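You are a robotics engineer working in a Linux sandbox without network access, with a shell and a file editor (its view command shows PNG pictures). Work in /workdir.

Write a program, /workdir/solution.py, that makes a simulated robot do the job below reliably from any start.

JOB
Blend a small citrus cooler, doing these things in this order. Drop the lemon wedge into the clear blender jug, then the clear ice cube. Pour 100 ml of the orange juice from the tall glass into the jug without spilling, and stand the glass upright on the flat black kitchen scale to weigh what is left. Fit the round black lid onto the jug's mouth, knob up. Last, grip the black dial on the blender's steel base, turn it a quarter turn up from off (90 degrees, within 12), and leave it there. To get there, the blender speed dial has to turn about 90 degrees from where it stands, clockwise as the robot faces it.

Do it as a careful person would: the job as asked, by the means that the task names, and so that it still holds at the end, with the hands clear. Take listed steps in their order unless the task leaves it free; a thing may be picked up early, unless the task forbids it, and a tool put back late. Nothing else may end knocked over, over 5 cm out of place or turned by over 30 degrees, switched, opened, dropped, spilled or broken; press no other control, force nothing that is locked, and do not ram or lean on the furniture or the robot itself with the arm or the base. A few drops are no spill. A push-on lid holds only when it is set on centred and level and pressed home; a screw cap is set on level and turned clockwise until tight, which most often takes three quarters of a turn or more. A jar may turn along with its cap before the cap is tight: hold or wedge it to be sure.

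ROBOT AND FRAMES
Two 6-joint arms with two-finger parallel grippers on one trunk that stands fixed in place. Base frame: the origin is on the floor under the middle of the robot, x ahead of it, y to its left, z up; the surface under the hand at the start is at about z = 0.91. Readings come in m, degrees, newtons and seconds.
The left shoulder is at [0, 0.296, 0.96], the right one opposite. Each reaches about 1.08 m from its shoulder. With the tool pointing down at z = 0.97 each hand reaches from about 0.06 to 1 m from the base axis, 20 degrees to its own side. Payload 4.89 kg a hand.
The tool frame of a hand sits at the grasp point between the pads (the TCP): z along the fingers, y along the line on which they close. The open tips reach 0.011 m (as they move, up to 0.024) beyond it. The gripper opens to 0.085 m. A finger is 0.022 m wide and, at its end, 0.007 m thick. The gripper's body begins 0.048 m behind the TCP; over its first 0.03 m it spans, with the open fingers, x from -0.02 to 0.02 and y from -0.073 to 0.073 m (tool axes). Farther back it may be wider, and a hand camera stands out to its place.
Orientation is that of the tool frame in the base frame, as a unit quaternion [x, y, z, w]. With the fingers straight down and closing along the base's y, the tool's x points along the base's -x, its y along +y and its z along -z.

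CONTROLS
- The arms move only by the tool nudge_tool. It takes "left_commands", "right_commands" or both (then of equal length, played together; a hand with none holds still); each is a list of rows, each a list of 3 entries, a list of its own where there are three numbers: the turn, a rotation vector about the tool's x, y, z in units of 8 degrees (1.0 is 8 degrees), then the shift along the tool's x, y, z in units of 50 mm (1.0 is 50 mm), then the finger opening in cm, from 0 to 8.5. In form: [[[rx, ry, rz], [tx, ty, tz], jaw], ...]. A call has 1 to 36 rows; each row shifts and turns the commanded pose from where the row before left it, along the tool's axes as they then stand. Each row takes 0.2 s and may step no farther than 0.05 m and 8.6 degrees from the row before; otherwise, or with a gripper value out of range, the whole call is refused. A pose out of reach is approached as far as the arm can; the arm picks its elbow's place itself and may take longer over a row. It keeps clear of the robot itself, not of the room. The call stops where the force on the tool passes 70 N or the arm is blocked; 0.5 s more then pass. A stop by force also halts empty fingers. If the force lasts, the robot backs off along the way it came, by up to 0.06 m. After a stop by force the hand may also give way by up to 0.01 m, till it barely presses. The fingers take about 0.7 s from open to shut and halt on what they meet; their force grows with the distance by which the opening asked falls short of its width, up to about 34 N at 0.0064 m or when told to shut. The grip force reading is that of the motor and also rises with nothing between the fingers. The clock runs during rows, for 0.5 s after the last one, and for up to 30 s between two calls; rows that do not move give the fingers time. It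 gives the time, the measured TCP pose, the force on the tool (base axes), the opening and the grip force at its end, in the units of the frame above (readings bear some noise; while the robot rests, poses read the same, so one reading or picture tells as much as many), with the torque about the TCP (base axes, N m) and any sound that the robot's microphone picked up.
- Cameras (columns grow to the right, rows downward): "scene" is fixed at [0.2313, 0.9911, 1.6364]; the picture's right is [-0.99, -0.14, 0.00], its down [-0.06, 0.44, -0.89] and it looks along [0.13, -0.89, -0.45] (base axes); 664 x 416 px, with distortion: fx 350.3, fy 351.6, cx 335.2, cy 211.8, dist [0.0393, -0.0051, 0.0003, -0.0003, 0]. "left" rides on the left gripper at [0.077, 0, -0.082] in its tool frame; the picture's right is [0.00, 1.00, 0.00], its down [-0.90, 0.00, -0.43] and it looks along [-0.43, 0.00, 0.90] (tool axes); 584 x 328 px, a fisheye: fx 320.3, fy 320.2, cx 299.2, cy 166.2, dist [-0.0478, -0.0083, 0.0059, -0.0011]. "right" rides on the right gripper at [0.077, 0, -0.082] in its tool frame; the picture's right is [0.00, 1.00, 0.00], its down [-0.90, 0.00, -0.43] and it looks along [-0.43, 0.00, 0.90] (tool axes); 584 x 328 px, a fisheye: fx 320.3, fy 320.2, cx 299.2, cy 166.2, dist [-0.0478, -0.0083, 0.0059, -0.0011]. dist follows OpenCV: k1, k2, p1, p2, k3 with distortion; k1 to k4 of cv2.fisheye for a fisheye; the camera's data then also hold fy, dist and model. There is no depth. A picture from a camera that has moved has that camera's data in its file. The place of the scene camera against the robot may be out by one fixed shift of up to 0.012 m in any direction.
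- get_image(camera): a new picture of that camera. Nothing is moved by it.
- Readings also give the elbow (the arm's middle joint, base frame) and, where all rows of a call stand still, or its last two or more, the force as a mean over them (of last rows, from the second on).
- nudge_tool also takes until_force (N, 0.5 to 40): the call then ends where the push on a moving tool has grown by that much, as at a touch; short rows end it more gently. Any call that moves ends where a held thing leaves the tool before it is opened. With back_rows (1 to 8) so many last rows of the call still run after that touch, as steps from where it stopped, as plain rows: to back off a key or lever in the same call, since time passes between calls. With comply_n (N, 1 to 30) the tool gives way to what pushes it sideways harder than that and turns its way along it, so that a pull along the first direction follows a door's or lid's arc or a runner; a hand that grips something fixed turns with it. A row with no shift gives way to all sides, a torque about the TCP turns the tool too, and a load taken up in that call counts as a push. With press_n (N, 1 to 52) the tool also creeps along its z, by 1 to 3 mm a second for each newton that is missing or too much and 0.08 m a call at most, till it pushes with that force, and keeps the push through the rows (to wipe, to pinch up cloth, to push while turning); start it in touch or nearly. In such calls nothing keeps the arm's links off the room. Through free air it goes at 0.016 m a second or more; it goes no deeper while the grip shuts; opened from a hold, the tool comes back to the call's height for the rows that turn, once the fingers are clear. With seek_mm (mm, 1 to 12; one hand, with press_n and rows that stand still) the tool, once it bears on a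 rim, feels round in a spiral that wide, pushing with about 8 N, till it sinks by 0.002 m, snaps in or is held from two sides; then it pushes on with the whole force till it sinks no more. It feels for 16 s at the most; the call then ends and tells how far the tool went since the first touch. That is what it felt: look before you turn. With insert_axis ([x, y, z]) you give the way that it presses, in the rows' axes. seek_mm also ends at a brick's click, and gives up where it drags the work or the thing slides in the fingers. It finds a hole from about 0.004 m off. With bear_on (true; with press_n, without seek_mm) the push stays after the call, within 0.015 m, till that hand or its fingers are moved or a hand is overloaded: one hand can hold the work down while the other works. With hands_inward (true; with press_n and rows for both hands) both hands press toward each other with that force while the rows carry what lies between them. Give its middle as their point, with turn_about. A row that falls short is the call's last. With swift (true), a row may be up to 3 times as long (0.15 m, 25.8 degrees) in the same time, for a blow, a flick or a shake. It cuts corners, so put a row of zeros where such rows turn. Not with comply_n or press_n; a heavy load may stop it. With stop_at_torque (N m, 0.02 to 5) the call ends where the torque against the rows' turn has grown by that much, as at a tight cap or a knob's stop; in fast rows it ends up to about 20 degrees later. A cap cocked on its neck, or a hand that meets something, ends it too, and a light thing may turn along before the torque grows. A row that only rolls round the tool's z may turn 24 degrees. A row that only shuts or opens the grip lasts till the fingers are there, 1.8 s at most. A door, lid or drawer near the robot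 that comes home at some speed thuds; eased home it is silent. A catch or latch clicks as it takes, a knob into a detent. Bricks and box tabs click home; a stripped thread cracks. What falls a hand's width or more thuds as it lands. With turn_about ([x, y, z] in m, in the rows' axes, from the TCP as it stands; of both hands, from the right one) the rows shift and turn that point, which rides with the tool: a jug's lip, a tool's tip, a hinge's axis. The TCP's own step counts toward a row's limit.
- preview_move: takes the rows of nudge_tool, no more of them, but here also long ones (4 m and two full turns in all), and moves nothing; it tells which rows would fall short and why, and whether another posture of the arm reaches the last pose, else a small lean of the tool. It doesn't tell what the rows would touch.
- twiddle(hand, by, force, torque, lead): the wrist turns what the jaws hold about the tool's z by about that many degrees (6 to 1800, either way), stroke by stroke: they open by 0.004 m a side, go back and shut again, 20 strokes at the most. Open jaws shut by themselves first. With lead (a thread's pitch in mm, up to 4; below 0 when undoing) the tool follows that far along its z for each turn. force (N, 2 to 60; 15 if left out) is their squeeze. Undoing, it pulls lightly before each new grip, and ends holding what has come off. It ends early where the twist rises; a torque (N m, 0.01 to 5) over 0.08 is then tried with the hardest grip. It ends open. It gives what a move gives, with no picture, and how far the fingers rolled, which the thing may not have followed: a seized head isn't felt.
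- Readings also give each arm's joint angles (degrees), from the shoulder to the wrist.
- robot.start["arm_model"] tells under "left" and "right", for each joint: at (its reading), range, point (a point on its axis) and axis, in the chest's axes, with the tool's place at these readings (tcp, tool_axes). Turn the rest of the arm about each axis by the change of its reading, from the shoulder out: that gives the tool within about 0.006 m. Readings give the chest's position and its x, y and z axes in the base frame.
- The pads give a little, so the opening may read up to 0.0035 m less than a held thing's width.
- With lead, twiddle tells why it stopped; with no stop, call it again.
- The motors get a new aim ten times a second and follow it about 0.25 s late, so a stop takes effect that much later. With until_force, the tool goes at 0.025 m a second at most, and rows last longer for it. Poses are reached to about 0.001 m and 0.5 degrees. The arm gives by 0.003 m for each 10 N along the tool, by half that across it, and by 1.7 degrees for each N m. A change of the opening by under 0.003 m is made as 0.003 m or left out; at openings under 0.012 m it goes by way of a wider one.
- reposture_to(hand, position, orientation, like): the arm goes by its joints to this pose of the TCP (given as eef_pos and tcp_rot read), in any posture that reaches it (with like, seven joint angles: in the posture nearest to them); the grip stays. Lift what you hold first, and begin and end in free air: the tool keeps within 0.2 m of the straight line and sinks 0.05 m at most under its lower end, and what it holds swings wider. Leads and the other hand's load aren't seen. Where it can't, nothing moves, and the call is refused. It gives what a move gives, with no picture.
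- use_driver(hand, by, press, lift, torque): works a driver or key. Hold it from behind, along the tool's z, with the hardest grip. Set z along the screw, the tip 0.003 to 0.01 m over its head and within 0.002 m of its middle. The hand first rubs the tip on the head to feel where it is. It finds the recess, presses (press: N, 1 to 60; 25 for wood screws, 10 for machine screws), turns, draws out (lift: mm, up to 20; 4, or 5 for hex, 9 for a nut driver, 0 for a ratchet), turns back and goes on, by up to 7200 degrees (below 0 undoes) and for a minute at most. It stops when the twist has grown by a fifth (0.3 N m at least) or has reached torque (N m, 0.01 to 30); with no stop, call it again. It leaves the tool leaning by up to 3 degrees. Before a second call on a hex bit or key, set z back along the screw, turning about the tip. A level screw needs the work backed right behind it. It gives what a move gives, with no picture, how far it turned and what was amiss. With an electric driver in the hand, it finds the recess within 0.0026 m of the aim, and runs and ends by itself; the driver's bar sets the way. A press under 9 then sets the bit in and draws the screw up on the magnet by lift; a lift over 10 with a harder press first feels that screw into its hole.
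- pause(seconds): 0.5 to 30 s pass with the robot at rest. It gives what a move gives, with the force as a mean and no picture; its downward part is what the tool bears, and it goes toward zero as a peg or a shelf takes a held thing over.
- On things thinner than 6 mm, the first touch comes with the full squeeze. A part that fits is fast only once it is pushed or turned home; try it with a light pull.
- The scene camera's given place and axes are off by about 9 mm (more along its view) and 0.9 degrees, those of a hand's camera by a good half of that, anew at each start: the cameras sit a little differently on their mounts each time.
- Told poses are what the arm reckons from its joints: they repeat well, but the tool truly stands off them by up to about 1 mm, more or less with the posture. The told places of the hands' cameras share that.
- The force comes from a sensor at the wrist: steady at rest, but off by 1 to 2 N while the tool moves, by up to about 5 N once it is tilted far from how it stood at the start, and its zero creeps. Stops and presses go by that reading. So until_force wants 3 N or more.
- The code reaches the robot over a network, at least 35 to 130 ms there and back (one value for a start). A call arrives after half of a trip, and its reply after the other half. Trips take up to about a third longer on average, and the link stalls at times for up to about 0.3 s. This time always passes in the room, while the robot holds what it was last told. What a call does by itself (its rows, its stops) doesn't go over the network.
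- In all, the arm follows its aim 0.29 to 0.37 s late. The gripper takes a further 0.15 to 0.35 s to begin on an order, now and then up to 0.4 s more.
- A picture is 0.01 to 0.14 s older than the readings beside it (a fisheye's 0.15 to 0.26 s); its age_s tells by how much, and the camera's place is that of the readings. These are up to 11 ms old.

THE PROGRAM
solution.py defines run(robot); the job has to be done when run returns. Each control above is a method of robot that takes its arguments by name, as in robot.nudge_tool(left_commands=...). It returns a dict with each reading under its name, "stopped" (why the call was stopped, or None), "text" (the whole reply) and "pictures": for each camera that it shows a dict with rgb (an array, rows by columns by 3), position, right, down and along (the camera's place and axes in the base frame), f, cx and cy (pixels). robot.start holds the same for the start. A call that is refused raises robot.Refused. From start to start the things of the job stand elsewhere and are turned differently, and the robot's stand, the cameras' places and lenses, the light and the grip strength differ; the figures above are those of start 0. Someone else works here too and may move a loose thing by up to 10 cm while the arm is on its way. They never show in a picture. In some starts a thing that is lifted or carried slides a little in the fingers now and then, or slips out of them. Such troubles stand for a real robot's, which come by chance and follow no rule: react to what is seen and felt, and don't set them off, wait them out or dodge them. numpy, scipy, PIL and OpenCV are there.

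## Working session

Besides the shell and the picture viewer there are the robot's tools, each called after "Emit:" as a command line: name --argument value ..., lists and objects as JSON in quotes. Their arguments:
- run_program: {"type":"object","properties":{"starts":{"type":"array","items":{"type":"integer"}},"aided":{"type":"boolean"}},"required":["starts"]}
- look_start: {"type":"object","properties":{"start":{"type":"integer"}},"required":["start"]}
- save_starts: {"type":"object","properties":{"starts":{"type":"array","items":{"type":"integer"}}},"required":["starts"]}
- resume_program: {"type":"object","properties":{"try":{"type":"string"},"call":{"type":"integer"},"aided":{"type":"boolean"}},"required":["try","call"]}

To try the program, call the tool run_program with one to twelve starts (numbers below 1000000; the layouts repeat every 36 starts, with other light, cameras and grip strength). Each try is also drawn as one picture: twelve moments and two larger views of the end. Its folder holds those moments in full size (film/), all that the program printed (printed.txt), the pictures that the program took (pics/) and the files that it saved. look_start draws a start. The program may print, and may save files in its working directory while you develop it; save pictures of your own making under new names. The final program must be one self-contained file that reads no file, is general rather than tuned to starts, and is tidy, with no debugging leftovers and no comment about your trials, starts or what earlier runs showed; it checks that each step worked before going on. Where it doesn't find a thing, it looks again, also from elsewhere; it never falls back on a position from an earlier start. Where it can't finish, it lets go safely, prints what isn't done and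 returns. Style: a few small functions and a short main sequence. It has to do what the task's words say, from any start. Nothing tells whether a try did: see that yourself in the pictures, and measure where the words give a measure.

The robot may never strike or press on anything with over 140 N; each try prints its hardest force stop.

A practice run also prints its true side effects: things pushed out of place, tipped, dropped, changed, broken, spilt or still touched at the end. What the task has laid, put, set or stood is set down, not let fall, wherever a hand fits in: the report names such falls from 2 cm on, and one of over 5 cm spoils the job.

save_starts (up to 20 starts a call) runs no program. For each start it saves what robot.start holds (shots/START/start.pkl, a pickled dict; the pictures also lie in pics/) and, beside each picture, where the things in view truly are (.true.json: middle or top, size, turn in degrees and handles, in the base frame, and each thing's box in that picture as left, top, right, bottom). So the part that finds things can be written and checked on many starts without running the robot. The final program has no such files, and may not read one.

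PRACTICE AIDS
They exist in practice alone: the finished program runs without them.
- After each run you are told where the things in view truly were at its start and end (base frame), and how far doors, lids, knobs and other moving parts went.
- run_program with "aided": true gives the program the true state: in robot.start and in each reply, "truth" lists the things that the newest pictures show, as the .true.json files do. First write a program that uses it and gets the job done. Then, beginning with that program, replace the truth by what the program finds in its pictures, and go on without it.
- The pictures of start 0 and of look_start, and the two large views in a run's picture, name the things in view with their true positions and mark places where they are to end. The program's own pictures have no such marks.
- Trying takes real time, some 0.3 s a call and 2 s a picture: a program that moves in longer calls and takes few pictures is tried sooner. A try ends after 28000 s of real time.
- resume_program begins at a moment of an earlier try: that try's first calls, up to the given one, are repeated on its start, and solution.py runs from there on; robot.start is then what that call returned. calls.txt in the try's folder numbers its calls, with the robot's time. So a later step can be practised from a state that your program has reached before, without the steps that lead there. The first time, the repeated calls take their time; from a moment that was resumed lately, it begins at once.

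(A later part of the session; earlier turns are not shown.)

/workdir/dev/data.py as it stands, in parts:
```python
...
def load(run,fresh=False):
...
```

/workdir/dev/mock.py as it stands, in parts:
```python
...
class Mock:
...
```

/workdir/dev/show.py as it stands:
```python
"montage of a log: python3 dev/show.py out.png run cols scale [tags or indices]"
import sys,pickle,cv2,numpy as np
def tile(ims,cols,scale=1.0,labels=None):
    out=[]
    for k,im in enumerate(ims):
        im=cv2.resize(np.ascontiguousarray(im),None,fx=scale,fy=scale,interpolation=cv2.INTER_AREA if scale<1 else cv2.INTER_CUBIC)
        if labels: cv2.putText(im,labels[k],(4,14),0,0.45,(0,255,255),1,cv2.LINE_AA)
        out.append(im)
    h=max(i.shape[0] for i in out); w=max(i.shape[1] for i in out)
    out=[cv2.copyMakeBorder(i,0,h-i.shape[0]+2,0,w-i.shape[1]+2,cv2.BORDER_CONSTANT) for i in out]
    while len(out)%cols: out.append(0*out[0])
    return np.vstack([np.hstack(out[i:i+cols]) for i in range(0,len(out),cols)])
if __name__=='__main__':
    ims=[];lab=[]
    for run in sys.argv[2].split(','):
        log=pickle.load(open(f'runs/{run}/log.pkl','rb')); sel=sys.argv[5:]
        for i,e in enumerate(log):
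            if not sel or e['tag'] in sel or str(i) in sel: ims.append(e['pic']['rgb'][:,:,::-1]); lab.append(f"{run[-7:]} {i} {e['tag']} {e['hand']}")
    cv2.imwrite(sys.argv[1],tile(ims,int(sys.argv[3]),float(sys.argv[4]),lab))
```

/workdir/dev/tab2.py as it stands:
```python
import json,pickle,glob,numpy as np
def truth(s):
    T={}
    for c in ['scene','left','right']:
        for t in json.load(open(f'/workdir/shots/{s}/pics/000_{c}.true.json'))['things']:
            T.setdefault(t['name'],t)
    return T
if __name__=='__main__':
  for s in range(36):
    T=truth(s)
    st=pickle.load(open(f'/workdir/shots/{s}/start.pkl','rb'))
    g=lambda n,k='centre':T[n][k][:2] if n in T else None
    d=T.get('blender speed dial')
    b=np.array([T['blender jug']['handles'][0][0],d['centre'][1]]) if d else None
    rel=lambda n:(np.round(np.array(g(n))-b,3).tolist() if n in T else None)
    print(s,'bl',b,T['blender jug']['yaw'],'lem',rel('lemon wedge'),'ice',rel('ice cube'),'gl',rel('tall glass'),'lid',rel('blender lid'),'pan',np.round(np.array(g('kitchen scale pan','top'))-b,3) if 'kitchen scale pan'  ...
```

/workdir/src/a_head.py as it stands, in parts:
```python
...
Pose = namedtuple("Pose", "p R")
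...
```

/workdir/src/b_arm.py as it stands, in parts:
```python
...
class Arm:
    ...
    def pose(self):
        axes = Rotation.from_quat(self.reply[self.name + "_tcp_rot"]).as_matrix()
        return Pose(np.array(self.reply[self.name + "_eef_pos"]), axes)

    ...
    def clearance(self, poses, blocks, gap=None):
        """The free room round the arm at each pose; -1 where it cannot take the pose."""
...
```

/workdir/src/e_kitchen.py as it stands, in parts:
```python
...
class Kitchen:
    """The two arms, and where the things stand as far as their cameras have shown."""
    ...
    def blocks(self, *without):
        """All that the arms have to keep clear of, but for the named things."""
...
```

View /workdir/runs/011_start9/film.png

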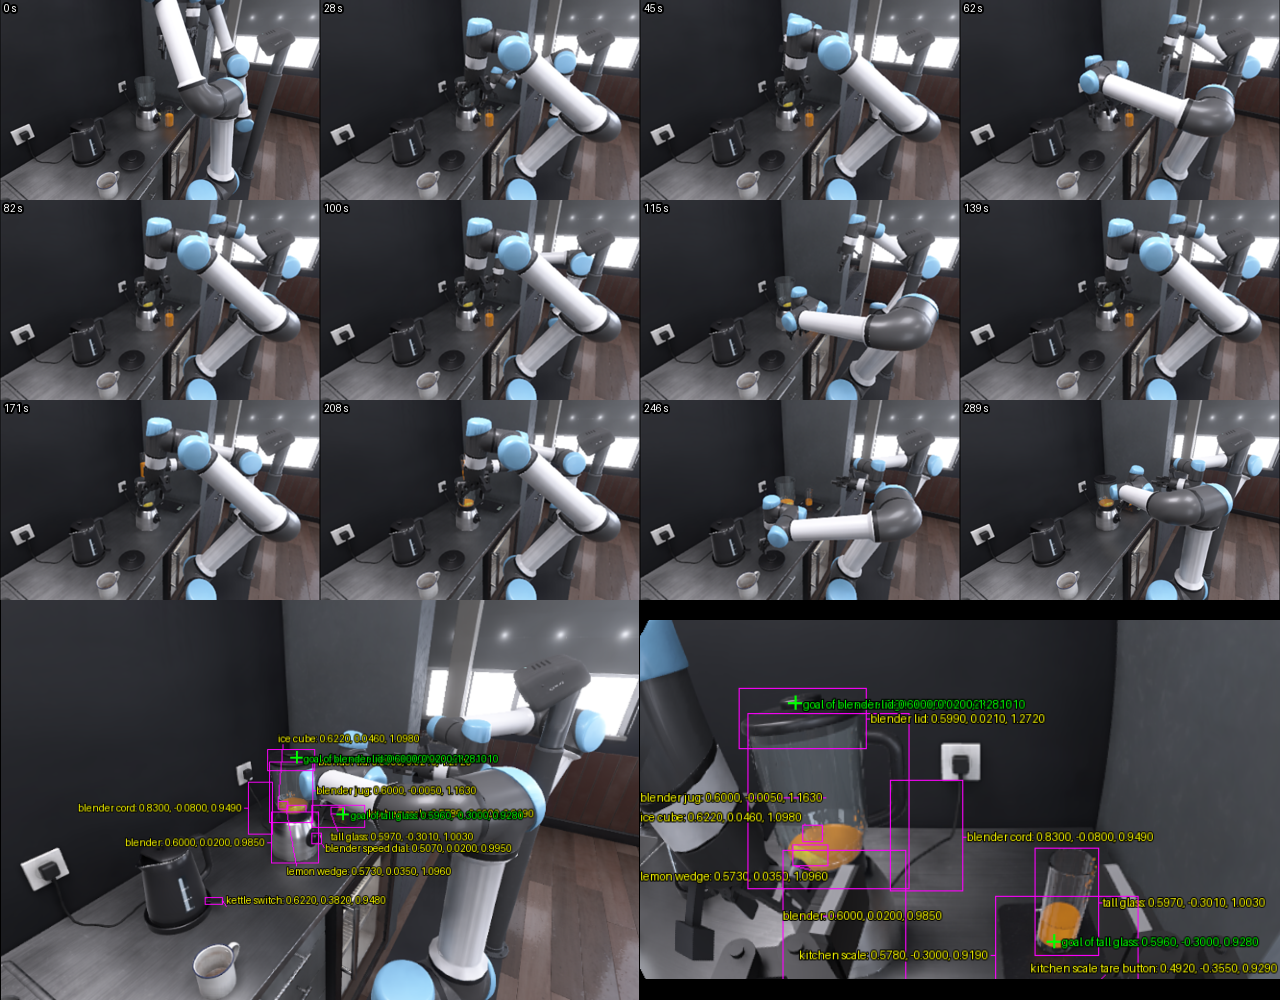

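```bash
cd /workdir && sed -n '115,124p' runs/011_start5/calls.txt | cut -c1-400; grep -n -A12 "^1[6-9] " runs/011_start9/dev.txt | grep -E ">|fit_lemon" | head -14 | cut -c1-200; cd dev; cat > v1.py <<'EOF'
from data import *
ims=[];lab=[]
for run in sys.argv[1].split(','):
    log=pickle.load(open(f'/workdir/runs/{run}/log.pkl','rb'))
    for i,e in enumerate(log):
        if e['tag'] in sys.argv[4:] or str(i) in sys.argv[4:]: ims.append(e['pic']['rgb'][:,:,::-1]); lab.append(f"{run[9:]} {i} {e['tag']}")
cv2.imwrite('v.png',tile(ims,int(sys.argv[2]),float(sys.argv[3]),lab))
EOF
python3 v1.py 011_start5,011_start24,011_start9 6 0.5 stand_on_scale depth_in_hand stand_on_scale/has_moved
```

```text
115 210.8 s get_image
116 217.0 s nudge_tool
117 221.4 s nudge_tool
118 223.7 s nudge_tool
119 225.8 s nudge_tool
120 226.9 s nudge_tool
121 228.2 s nudge_tool
122 231.3 s nudge_tool
123 232.4 s pause
124 232.4 s get_image
23:16 33  > right {} [0.6174, -0.141, 0.9383] 0.018 [-0.7, 0.9, 0.8] []
24-20 42  > right {} [0.6007, 0.019, 1.299] 0.0503 [0.3, -0.8, -0.6] []
25-22 45  > right {} [0.6002, 0.0184, 1.35] 0.0853 [-0.7, 0.1, -1.1] []
31-27 50    fit_lemon 2 None 0.0 
33-30 56    fit_lemon 3 None 0.0 
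35-33 59    fit_lemon 4 None 0.0 
```

View /workdir/dev/v.png

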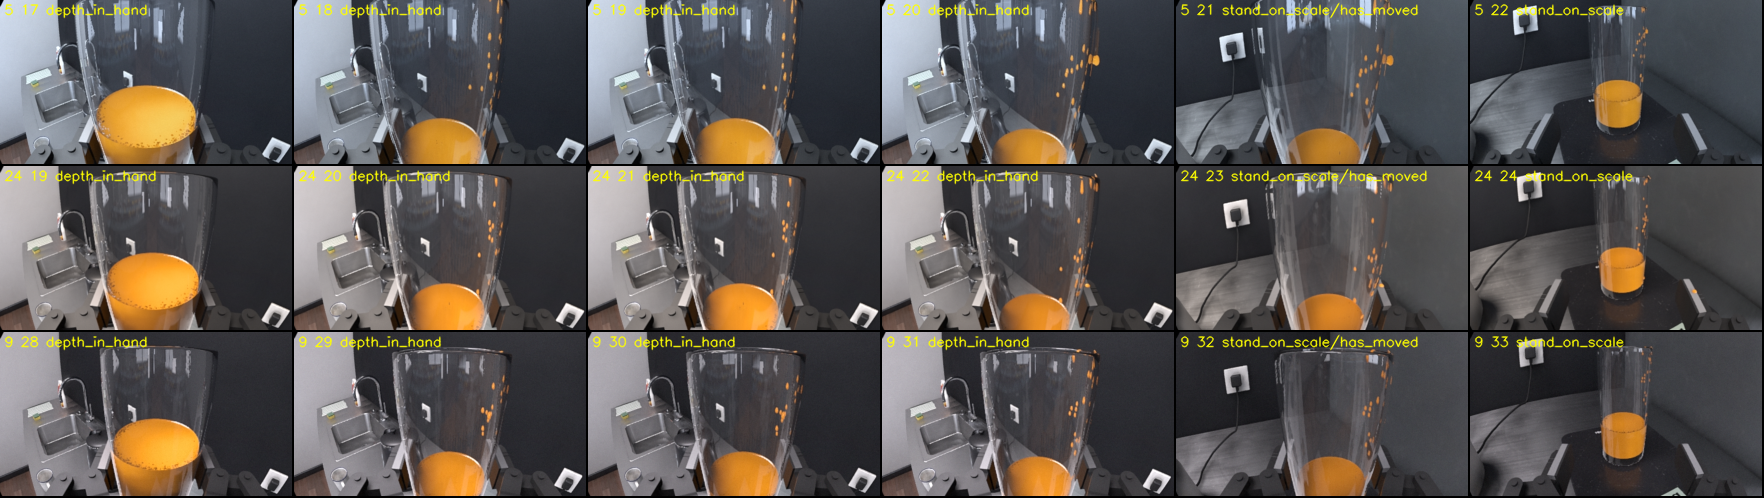

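```bash
cd /workdir/dev && cat > t4.py <<'EOF'
from data import *
from mock import Mock
import time
def kit(n):
    r=Mock(n); k=Kitchen(r); T=r.T; B=np.array(T['blender speed dial']['pivot'][:2])+[0.081,0]
    k.places=dict(blender=B,scale=np.r_[B+[-0.022,-0.32],0],lid=np.array(T['blender lid']['centre'][:2]),glass=np.r_[T['tall glass']['centre'][:2],0.08])
    return r,k
if __name__=='__main__':
  for n in (373,229):
    r,k=kit(n); a=k.right; bl=k.blocks(); g=Pose(np.array([0.3,-0.12,1.44]),a.pose.R)
    print(a.clearance([a.pose,g],bl))
    for z in (0.97,1.07,1.12,1.2,1.3,1.4): print(z,[a.clearance([Pose(np.array([x,y,z]),a.pose.R) for x in (0.63,0.57,0.5,0.42,0.34)],bl).round(3) for y in (-0.135,-0.08,-0.2)])
EOF
python3 t4.py
```

```text
[ 0.0073 -1.    ]
0.97 [array([ 0.003, -1.   , -1.   , -1.   , -1.   ]), array([ 0., -1., -1., -1., -1.]), array([-1.   , -1.   , -1.   , -1.   , -0.006])]
1.07 [array([ 0.007, -0.003,  0.001, -1.   , -1.   ]), array([-1.   ,  0.008, -0.001, -1.   , -1.   ]), array([-1., -1., -1., -1., -1.])]
1.12 [array([-1.   , -0.   ,  0.001,  0.015,  0.034]), array([-1.   ,  0.008,  0.024,  0.039,  0.062]), array([-1.   , -1.   , -0.029, -0.017, -1.   ])]
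1.2 [array([-1.   , -1.   , -0.001,  0.014,  0.034]), array([-1.   , -1.   ,  0.029,  0.039,  0.061]), array([-1.   , -1.   , -0.027, -0.017, -0.006])]
1.3 [array([-1.   , -1.   , -1.   ,  0.013,  0.033]), array([-1.  , -1.  , -1.  , -1.  ,  0.06]), array([-1.   , -1.   , -1.   , -0.019, -0.006])]
1.4 [array([-1., -1., -1., -1., -1.]), array([-1., -1., -1., -1., -1.]), array([-1.   , -1.   , -1.   , -1.   , -0.008])]
[ 0.0039 -1.    ]
0.97 [array([ 0.003, -1.   , -1.   , -1.   , -1.   ]), array([ 0.001, -1.   , -1.   , -1.   , -1.   ]), array([-1.   , -1.   , -1.   , -1.   , -0.006])]
1.07 [array([ 0.007, -0.003,  0.   , -1.   , -1.   ]), array([-1.   ,  0.008, -0.001, -1.   , -1.   ]), array([-1., -1., -1., -1., -1.])]
1.12 [array([-1.   , -0.001,  0.001,  0.015,  0.034]), array([-1.   ,  0.008,  0.023,  0.039,  0.062]), array([-1.   , -1.   , -0.029, -0.017, -1.   ])]
1.2 [array([-1.   , -1.   , -0.001,  0.014,  0.034]), array([-1.   , -1.   ,  0.029,  0.039,  0.061]), array([-1.   , -1.   , -0.027, -0.017, -0.006])]
1.3 [array([-1.   , -1.   , -1.   ,  0.013,  0.033]), array([-1.  , -1.  , -1.  , -1.  ,  0.06]), array([-1.   , -1.   , -1.   , -0.02 , -0.006])]
1.4 [array([-1., -1., -1., -1., -1.]), array([-1., -1., -1., -1., -1.]), array([-1.   , -1.   , -1.   , -1.   , -0.008])]
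```

```bash
cd /workdir && ls && wc -l src/*.py && cat src/a_head.py src/b_arm.py
```

```text
dev
pics
runs
shots
solution.py
src
start0
  102 src/a_head.py
  243 src/b_arm.py
  114 src/c_view.py
  202 src/d_find.py
  152 src/e_kitchen.py
  326 src/f_job.py
 1139 total
"""Blend a citrus cooler: lemon, ice, 100 ml of juice, glass on the scale, lid, dial.

Things are found by fitting their outlines to the hand cameras' pictures. Moves are
checked against a simple model of the arms and of what stands on the counter.
Lengths are in metres and angles in degrees; places are in the base frame.
"""
from collections import namedtuple
from contextlib import suppress
from functools import lru_cache, partial
from itertools import product

import cv2
import numpy as np
from scipy.ndimage import map_coordinates
from scipy.optimize import least_squares
from scipy.sparse.csgraph import dijkstra
from scipy.spatial.distance import cdist
from scipy.spatial.transform import Rotation

COUNTER = 0.91
UP = np.array([0.0, 0.0, 1.0])

# Sizes of the things of the job; heights are above the floor.
JUG_RADIUS, JUG_TOP = 0.068, COUNTER + 0.355
DIAL_HEIGHT, DIAL_OUT, DIAL_SLOPE = COUNTER + 0.084, 0.081, 3.4
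GLASS_RADIUS, GLASS_HEIGHT, GLASS_DEPTH = 0.032, 0.15, 0.138
LID_RADIUS, LID_TOP, LID_PLUG = 0.073, COUNTER + 0.025, 0.012
PAN_TOP, PAN_BEHIND = COUNTER + 0.018, 0.018
ICE_SIDE = 0.025

Pose = namedtuple("Pose", "p R")


class Trouble(Exception):
    """A step did not go as it should."""


def unit(v):
    return v / (np.linalg.norm(v, axis=-1, keepdims=True) + 1e-12)


def toward(heading):
    """The level direction with this heading."""
    a = np.radians(heading)
    return np.stack([np.cos(a), np.sin(a), 0 * a], -1)


def heading_of(v):
    return np.degrees(np.arctan2(v[1], v[0]))


def at(xy, z):
    return np.array([xy[0], xy[1], z])


def apart(a, b):
    """The level distance between two places."""
    return np.hypot(a[0] - b[0], a[1] - b[1])


def bore(height):
    """The glass's inner radius at this height over its floor."""
    return 0.027 + 0.03 * height


def level_hand(heading, pitch=0.0, roll=0.0):
    """Tool axes for fingers that point along a heading, with the camera on top."""
    forward = Rotation.from_euler("ZYX", [heading, pitch, roll], degrees=True).as_matrix()
    return forward @ np.array([[0.0, 0, 1], [0, -1, 0], [1, 0, 0]])


def hanging_hand(heading, lean=0.0, cant=0.0):
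    """Tool axes for fingers that point down, the camera behind; they lean along the heading and cant across it."""
    return level_hand(heading, 90 - lean, 180) @ Rotation.from_euler("x", cant, degrees=True).as_matrix()


def backed(pose, distance):
    return Pose(pose.p - distance * pose.R[:, 2], pose.R)


def raised(pose, height):
    return Pose(pose.p + height * UP, pose.R)


def between(a, b, shares):
    """Poses at these shares of the way from a to b."""
    turn = Rotation.from_matrix(a.R.T @ b.R).as_rotvec()
    turns = Rotation.from_rotvec(shares[:, None] * turn).as_matrix()
    return [Pose(a.p + k * (b.p - a.p), a.R @ r) for k, r in zip(shares, turns)]


def line(a, b, speed=0.2, spin=38.0, ease=False):
    """Poses from a to b, one for each row of 0.2 s."""
    angle = np.degrees(Rotation.from_matrix(a.R.T @ b.R).magnitude())
    seconds = max(np.linalg.norm(b.p - a.p) / speed, angle / spin)
    count = int(np.ceil(5 * seconds * (1.5 if ease else 1))) + (2 if ease else 0)
    s = np.linspace(0, 1, max(count, 1) + 1)[1:]
    return between(a, b, s * s * (3 - 2 * s) if ease else s)


def chain(poses, **pace):
    return [pose for a, b in zip(poses, poses[1:]) for pose in line(a, b, **pace)]


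# ---------------------------------------------------------------- arms

CAMERA = np.array([0.077, 0.0, -0.082])
CAMERA_TILT = 25.5
OPEN = 0.085
NO_LOAD = np.zeros((0, 4))


def tip_reach(gap):
    """How far the finger tips stand beyond the TCP at this opening."""
    return 0.024 - 0.013 * (gap / OPEN) ** 2.5


def hand_balls(gap):
    """Balls (x, y, z, radius) in tool axes that cover the gripper and its camera."""
    tip, half = tip_reach(gap), gap / 2
    finger = [(x * (0.011 - r), half + r - 0.001, tip - z, r)
              for x in (-1, 1) for z, r in ((0.005, 0.005), (0.017, 0.0065), (0.03, 0.008))]
    finger += [(0, half + 0.012, tip - 0.046, 0.017), (0, 0.035 + 0.23 * gap, -0.058, 0.021),
               (0, 0.043, -0.082, 0.023)]
    body = [(0, 0, -0.08, 0.032), (0, 0, -0.115, 0.043), (0, 0, -0.155, 0.045), (0, 0, -0.2, 0.045),
            (0, 0, -0.26, 0.044), (0.082, 0, -0.092, 0.032), (0.055, 0, -0.125, 0.025)]
    return np.array(finger + [(x, -y, z, r) for x, y, z, r in finger] + body)


def block(xy, radius, top, half=(0.0, 0.0), bottom=0.0):
    """An upright obstacle: a rectangle of these half sides, grown by the radius."""
    return [xy[0], xy[1], half[0], half[1], radius, bottom, top]


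def distance_to(blocks, points):
    """The distance from each point to the nearest block; below zero inside one."""
    b, p = np.array(blocks), points[..., None, :]
    side = np.linalg.norm(np.maximum(np.abs(p[..., :2] - b[:, :2]) - b[:, 2:4], 0), axis=-1) - b[:, 4]
    over = np.maximum(p[..., 2] - b[:, 6], b[:, 5] - p[..., 2])
    outside = np.hypot(np.maximum(side, 0), np.maximum(over, 0))
    return (outside + np.minimum(np.maximum(side, over), 0)).min(-1)


class Arm:
    """One arm with its gripper and camera."""

    def __init__(self, robot, name):
        self.robot, self.name = robot, name
        self.side = 1 if name == "left" else -1
        self.reply = robot.start
        self.shoulder = np.add(robot.start["chest position"], robot.start["arm_model"][name]["point"][0])
        self.opening = OPEN
        self.load = NO_LOAD
        self.flipped = robot.start[name + "_joint angles"][5] < 0  # the wrist's posture for a level hand
        self.taken_at = None
        self.mounts = []
        self.other = None

    @property
    def pose(self):
        axes = Rotation.from_quat(self.reply[self.name + "_tcp_rot"]).as_matrix()
        return Pose(np.array(self.reply[self.name + "_eef_pos"]), axes)

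    @property
    def gap(self):
        return self.reply[self.name + "_finger_gap"]

    @property
    def home(self):
        """A pose in front of the counter that overlooks it and leaves room for the other arm."""
        if self.flipped:
            return Pose(np.array([0.33, -0.17, 1.25]), level_hand(0))
        if self.side > 0:
            return Pose(np.array([0.32, 0.36, 1.34]), hanging_hand(-25, 12))
        return Pose(np.array([0.29, -0.15, 1.34]), hanging_hand(10, 12))

    def heading_to(self, place):
        """The heading of the arm's plane when the hand is over this place."""
        d = place[:2] - self.shoulder[:2]
        return heading_of(d) + self.side * np.degrees(np.arcsin(min(0.134 / np.linalg.norm(d), 1)))

    def skeleton(self, p, R):
        """Elbow and wrist joints for these tool poses, and whether the joints can take them."""
        z = R[:, :, 2]
        wrist3 = p - 0.242 * z
        d = wrist3 - self.shoulder
        span = np.hypot(d[:, 0], d[:, 1])
        plane = np.degrees(np.arctan2(d[:, 1], d[:, 0]) + self.side * np.arcsin(np.minimum(0.134 / span, 1)))
        across = toward(plane + 90)
        link = unit(np.cross(z, across)) * (-1 if self.flipped else 1)
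        wrist2 = wrist3 - 0.1 * link
        wrist1 = wrist2 + 0.127 * self.side * across
        out, high = ((wrist1 - self.shoulder) * toward(plane)).sum(1), wrist1[:, 2] - self.shoulder[2]
        reach = np.hypot(out, high)
        rise = np.arctan2(high, out) + np.arccos(np.clip((0.425**2 + reach**2 - 0.392**2) / (0.85 * reach), -1, 1))
        elbow = self.shoulder + 0.425 * (np.cos(rise)[:, None] * toward(plane) + np.sin(rise)[:, None] * UP)
        forearm, bend = (np.degrees(np.arctan2(v[:, 2], (v * toward(plane)).sum(1))) for v in (wrist1 - elbow, link))
        unwound = ((R[:, :, 0] * link).sum(1) < np.cos(np.radians(10))) & ((bend - forearm + 155) % 360 < 338)
        able = (span > 0.17) & (reach < 0.81) & (reach > 0.17) & unwound & (np.abs((z * across).sum(1)) < 0.96)
        return elbow - 0.138 * self.side * across, elbow, wrist1, wrist2, wrist3, able

    def balls(self, poses, gap):
        """Centres and radii of balls that cover the arm at each pose, and which poses it can take."""
        p, R = np.array([q.p for q in poses]), np.array([q.R for q in poses])
        housing, elbow, wrist1, wrist2, wrist3, able = self.skeleton(p, R)
        hand = np.vstack([hand_balls(gap), self.load])
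        links = [(a + s * (b - a), radius) for a, b, steps, radius in [
            (housing, self.shoulder + housing - elbow, (0, 0.2, 0.4), 0.066),
            (elbow, wrist1, np.linspace(0, 0.9, 10), 0.042),
            (wrist1, wrist2, (-0.15, 0.25, 0.65), 0.042),
            (wrist2, wrist3, (-0.2, 0.25, 0.65), 0.042)] for s in steps]
        centres, radii = zip(*links)
        centres = np.concatenate([p[:, None] + hand[:, :3] @ R.transpose(0, 2, 1), np.stack(centres, 1)], 1)
        return centres, np.r_[hand[:, 3], radii], able

    def clearance(self, poses, blocks, gap=None):
        """The free room round the arm at each pose; -1 where it cannot take the pose."""
        centres, radii, able = self.balls(poses, self.gap if gap is None else gap)
        others, sizes, _ = self.other.balls([self.other.pose], OPEN)
        big = sizes > 0.015
        to_other = (np.linalg.norm(centres[:, :, None] - others[0, big], axis=-1) - sizes[big]).min(-1) - 0.02
        room = np.minimum(distance_to(blocks, centres), to_other) - radii
        return np.where(able, room.min(1), -1.0)

    def follow(self, poses, **options):
        """Play the poses as rows; gives the reason if the robot stopped on the way."""
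        for first in range(0, len(poses), 36):
            rows, last = [], self.pose
            for pose in poses[first:first + 36]:
                turn = Rotation.from_matrix(last.R.T @ pose.R).as_rotvec(degrees=True)
                shift = last.R.T @ (pose.p - last.p)
                rows.append([(turn / 8).tolist(), (shift / 0.05).tolist(), 100 * self.opening])
                last = pose
            self.reply = self.robot.nudge_tool(**{self.name + "_commands": rows}, **options)
            if self.reply["stopped"]:
                return self.reply["stopped"]
        return None

    def move(self, poses):
        """Play the poses and make sure that the hand got to the last one."""
        stopped = self.follow(poses)
        if stopped or np.linalg.norm(self.pose.p - poses[-1].p) > 0.008:
            raise Trouble(f"the {self.name} hand did not get where it was sent ({stopped})")

    def go(self, goal, **pace):
        self.move(line(self.pose, goal, **pace))

    def feel(self, goal, force, speed=0.025):
        """Creep toward the goal; tells whether the hand met something first."""
        return bool(self.follow(line(self.pose, goal, speed), until_force=force))

    def jaws(self, opening):
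        self.opening = opening
        self.reply = self.robot.nudge_tool(**{self.name + "_commands": [[[0, 0, 0], [0, 0, 0], 100 * opening]]})

    def wait(self, seconds):
        self.reply = self.robot.pause(seconds=seconds)

    def grip(self, name, widths, load=NO_LOAD):
        """Shut the fingers on a thing and make sure that they hold something of its width."""
        self.jaws(0)
        if not widths[0] < self.gap < widths[1]:
            raise Trouble(f"the fingers shut to {self.gap:.3f} m, not on the {name}")
        self.taken_at, self.load = self.pose, load

    def release(self, opening):
        self.taken_at, self.load = None, NO_LOAD
        self.jaws(opening)

    @property
    def holding(self):
        return self.taken_at is not None and self.gap > 0.008

    def waypoints(self, goal, count):
        """Poses that a route to the goal may pass: behind and above its ends, and strewn between them."""
        ends = [self.pose, goal, self.home]
        poses = ends + [step(end, d) for end in ends[:2] for step in (backed, raised) for d in (0.03, 0.08, 0.16)]
        rng = np.random.default_rng(0)
        for _ in range(count):
            a, b = (ends[i] for i in rng.choice(3, 2, replace=False, p=[0.4, 0.4, 0.2]))
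            along, turned = np.clip(rng.uniform(-0.3, 1.3) + rng.normal(0, [0, 0.5]), 0, 1)
            aside = rng.uniform([-0.14, -0.1, -0.03], [0.05, 0.1, 0.16]) * rng.uniform(0.3, 1)
            tilt = Rotation.from_rotvec(rng.normal(0, 0.1, 3) * (not self.flipped)).as_matrix()
            poses.append(Pose(a.p + along * (b.p - a.p) + aside, between(a, b, np.array([turned]))[0].R @ tilt))
        return poses

    def route(self, goal, blocks, margin, count):
        """The shortest way over the waypoints that keeps the margin from the blocks, or None."""
        nodes = self.waypoints(goal, count)
        ends = list(zip(nodes[:2], self.clearance(nodes[:2], blocks)))

        def clear(poses):
            points = np.array([pose.p for pose in poses])
            near = [max(room, -0.03) + 0.15 * np.linalg.norm(points - end.p, axis=1) for end, room in ends]
            return self.clearance(poses, blocks) > np.minimum(np.minimum(*near) - 0.003, margin)

        nodes = nodes[:2] + [node for node, free in zip(nodes[2:], clear(nodes[2:])) if free][:400]
        p, R = np.array([q.p for q in nodes]), np.array([q.R.ravel() for q in nodes])
        length, passed = cdist(p, p) + 0.1 * cdist(R, R), set()
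        cost = 0.02 + length + length**2 * count / 200
        for _ in range(400):
            before, way = dijkstra(cost, indices=1, return_predecessors=True)[1], [0]
            while way[-1] != 1 and before[0] >= 0:
                way.append(before[way[-1]])
            for i, j in set(zip(way, way[1:])) - passed:
                passed.add((i, j))
                if not clear(line(nodes[i], nodes[j], speed=0.07, spin=20)).all():
                    cost[i, j] = cost[j, i] = np.inf
            if np.isfinite(cost[way[:-1], way[1:]]).all():
                return [nodes[i] for i in way] if len(way) > 1 else None
        return None

    def travel(self, goal, blocks, speed=0.2, **pace):
        """Go to the goal by a route that keeps clear of the blocks; slowly if it is narrow."""
        if np.linalg.norm(self.pose.p - goal.p) < 0.002 and np.abs(self.pose.R - goal.R).max() < 0.01:
            return None
        for margin, count in ((0.03, 0), (0.025, 200), (0.015, 600), (0.008, 1500)):
            way = self.route(goal, blocks, margin, count)
            if way:
                return self.move(chain(way, speed=min(speed, 8 * margin), **pace))
        raise Trouble(f"there is no clear way for the {self.name} hand")

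    def change_posture(self, flipped):
        """From in front of the counter, swing the wrist over to its other posture and home."""
        self.flipped = flipped
        self.reply = self.robot.reposture_to(
            hand=self.name, position=self.home.p.tolist(), orientation=Rotation.from_matrix(self.home.R).as_quat().tolist(),
            like=[45, -20, 0, 115, 0, -135, 0] if flipped else [20, -10, 0, 70, 45, 90, 10])

    def view(self, reply):
        """The hand camera's picture in a reply; the first few also tell how the camera sits on the hand."""
        picture = reply["pictures"][self.name]
        if len(self.mounts) < 5 and self.gap > OPEN - 0.001:
            self.mounts.append(camera_mount(View(picture, self.pose, self.gap, np.zeros(6))))
        return View(picture, self.pose, self.gap, np.median(self.mounts or [np.zeros(6)], axis=0))

    def look(self):
        self.wait(0.5)
        return self.view(self.robot.get_image(camera=self.name))


def viewpoint(target, heading, pitch, distance):
    """The pose of a hanging hand whose camera looks at the target from this side and distance."""
    axes = hanging_hand(heading, 90 - CAMERA_TILT - pitch)
    return Pose(target - distance * level_hand(heading, pitch)[:, 2] - axes @ CAMERA, axes)
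```

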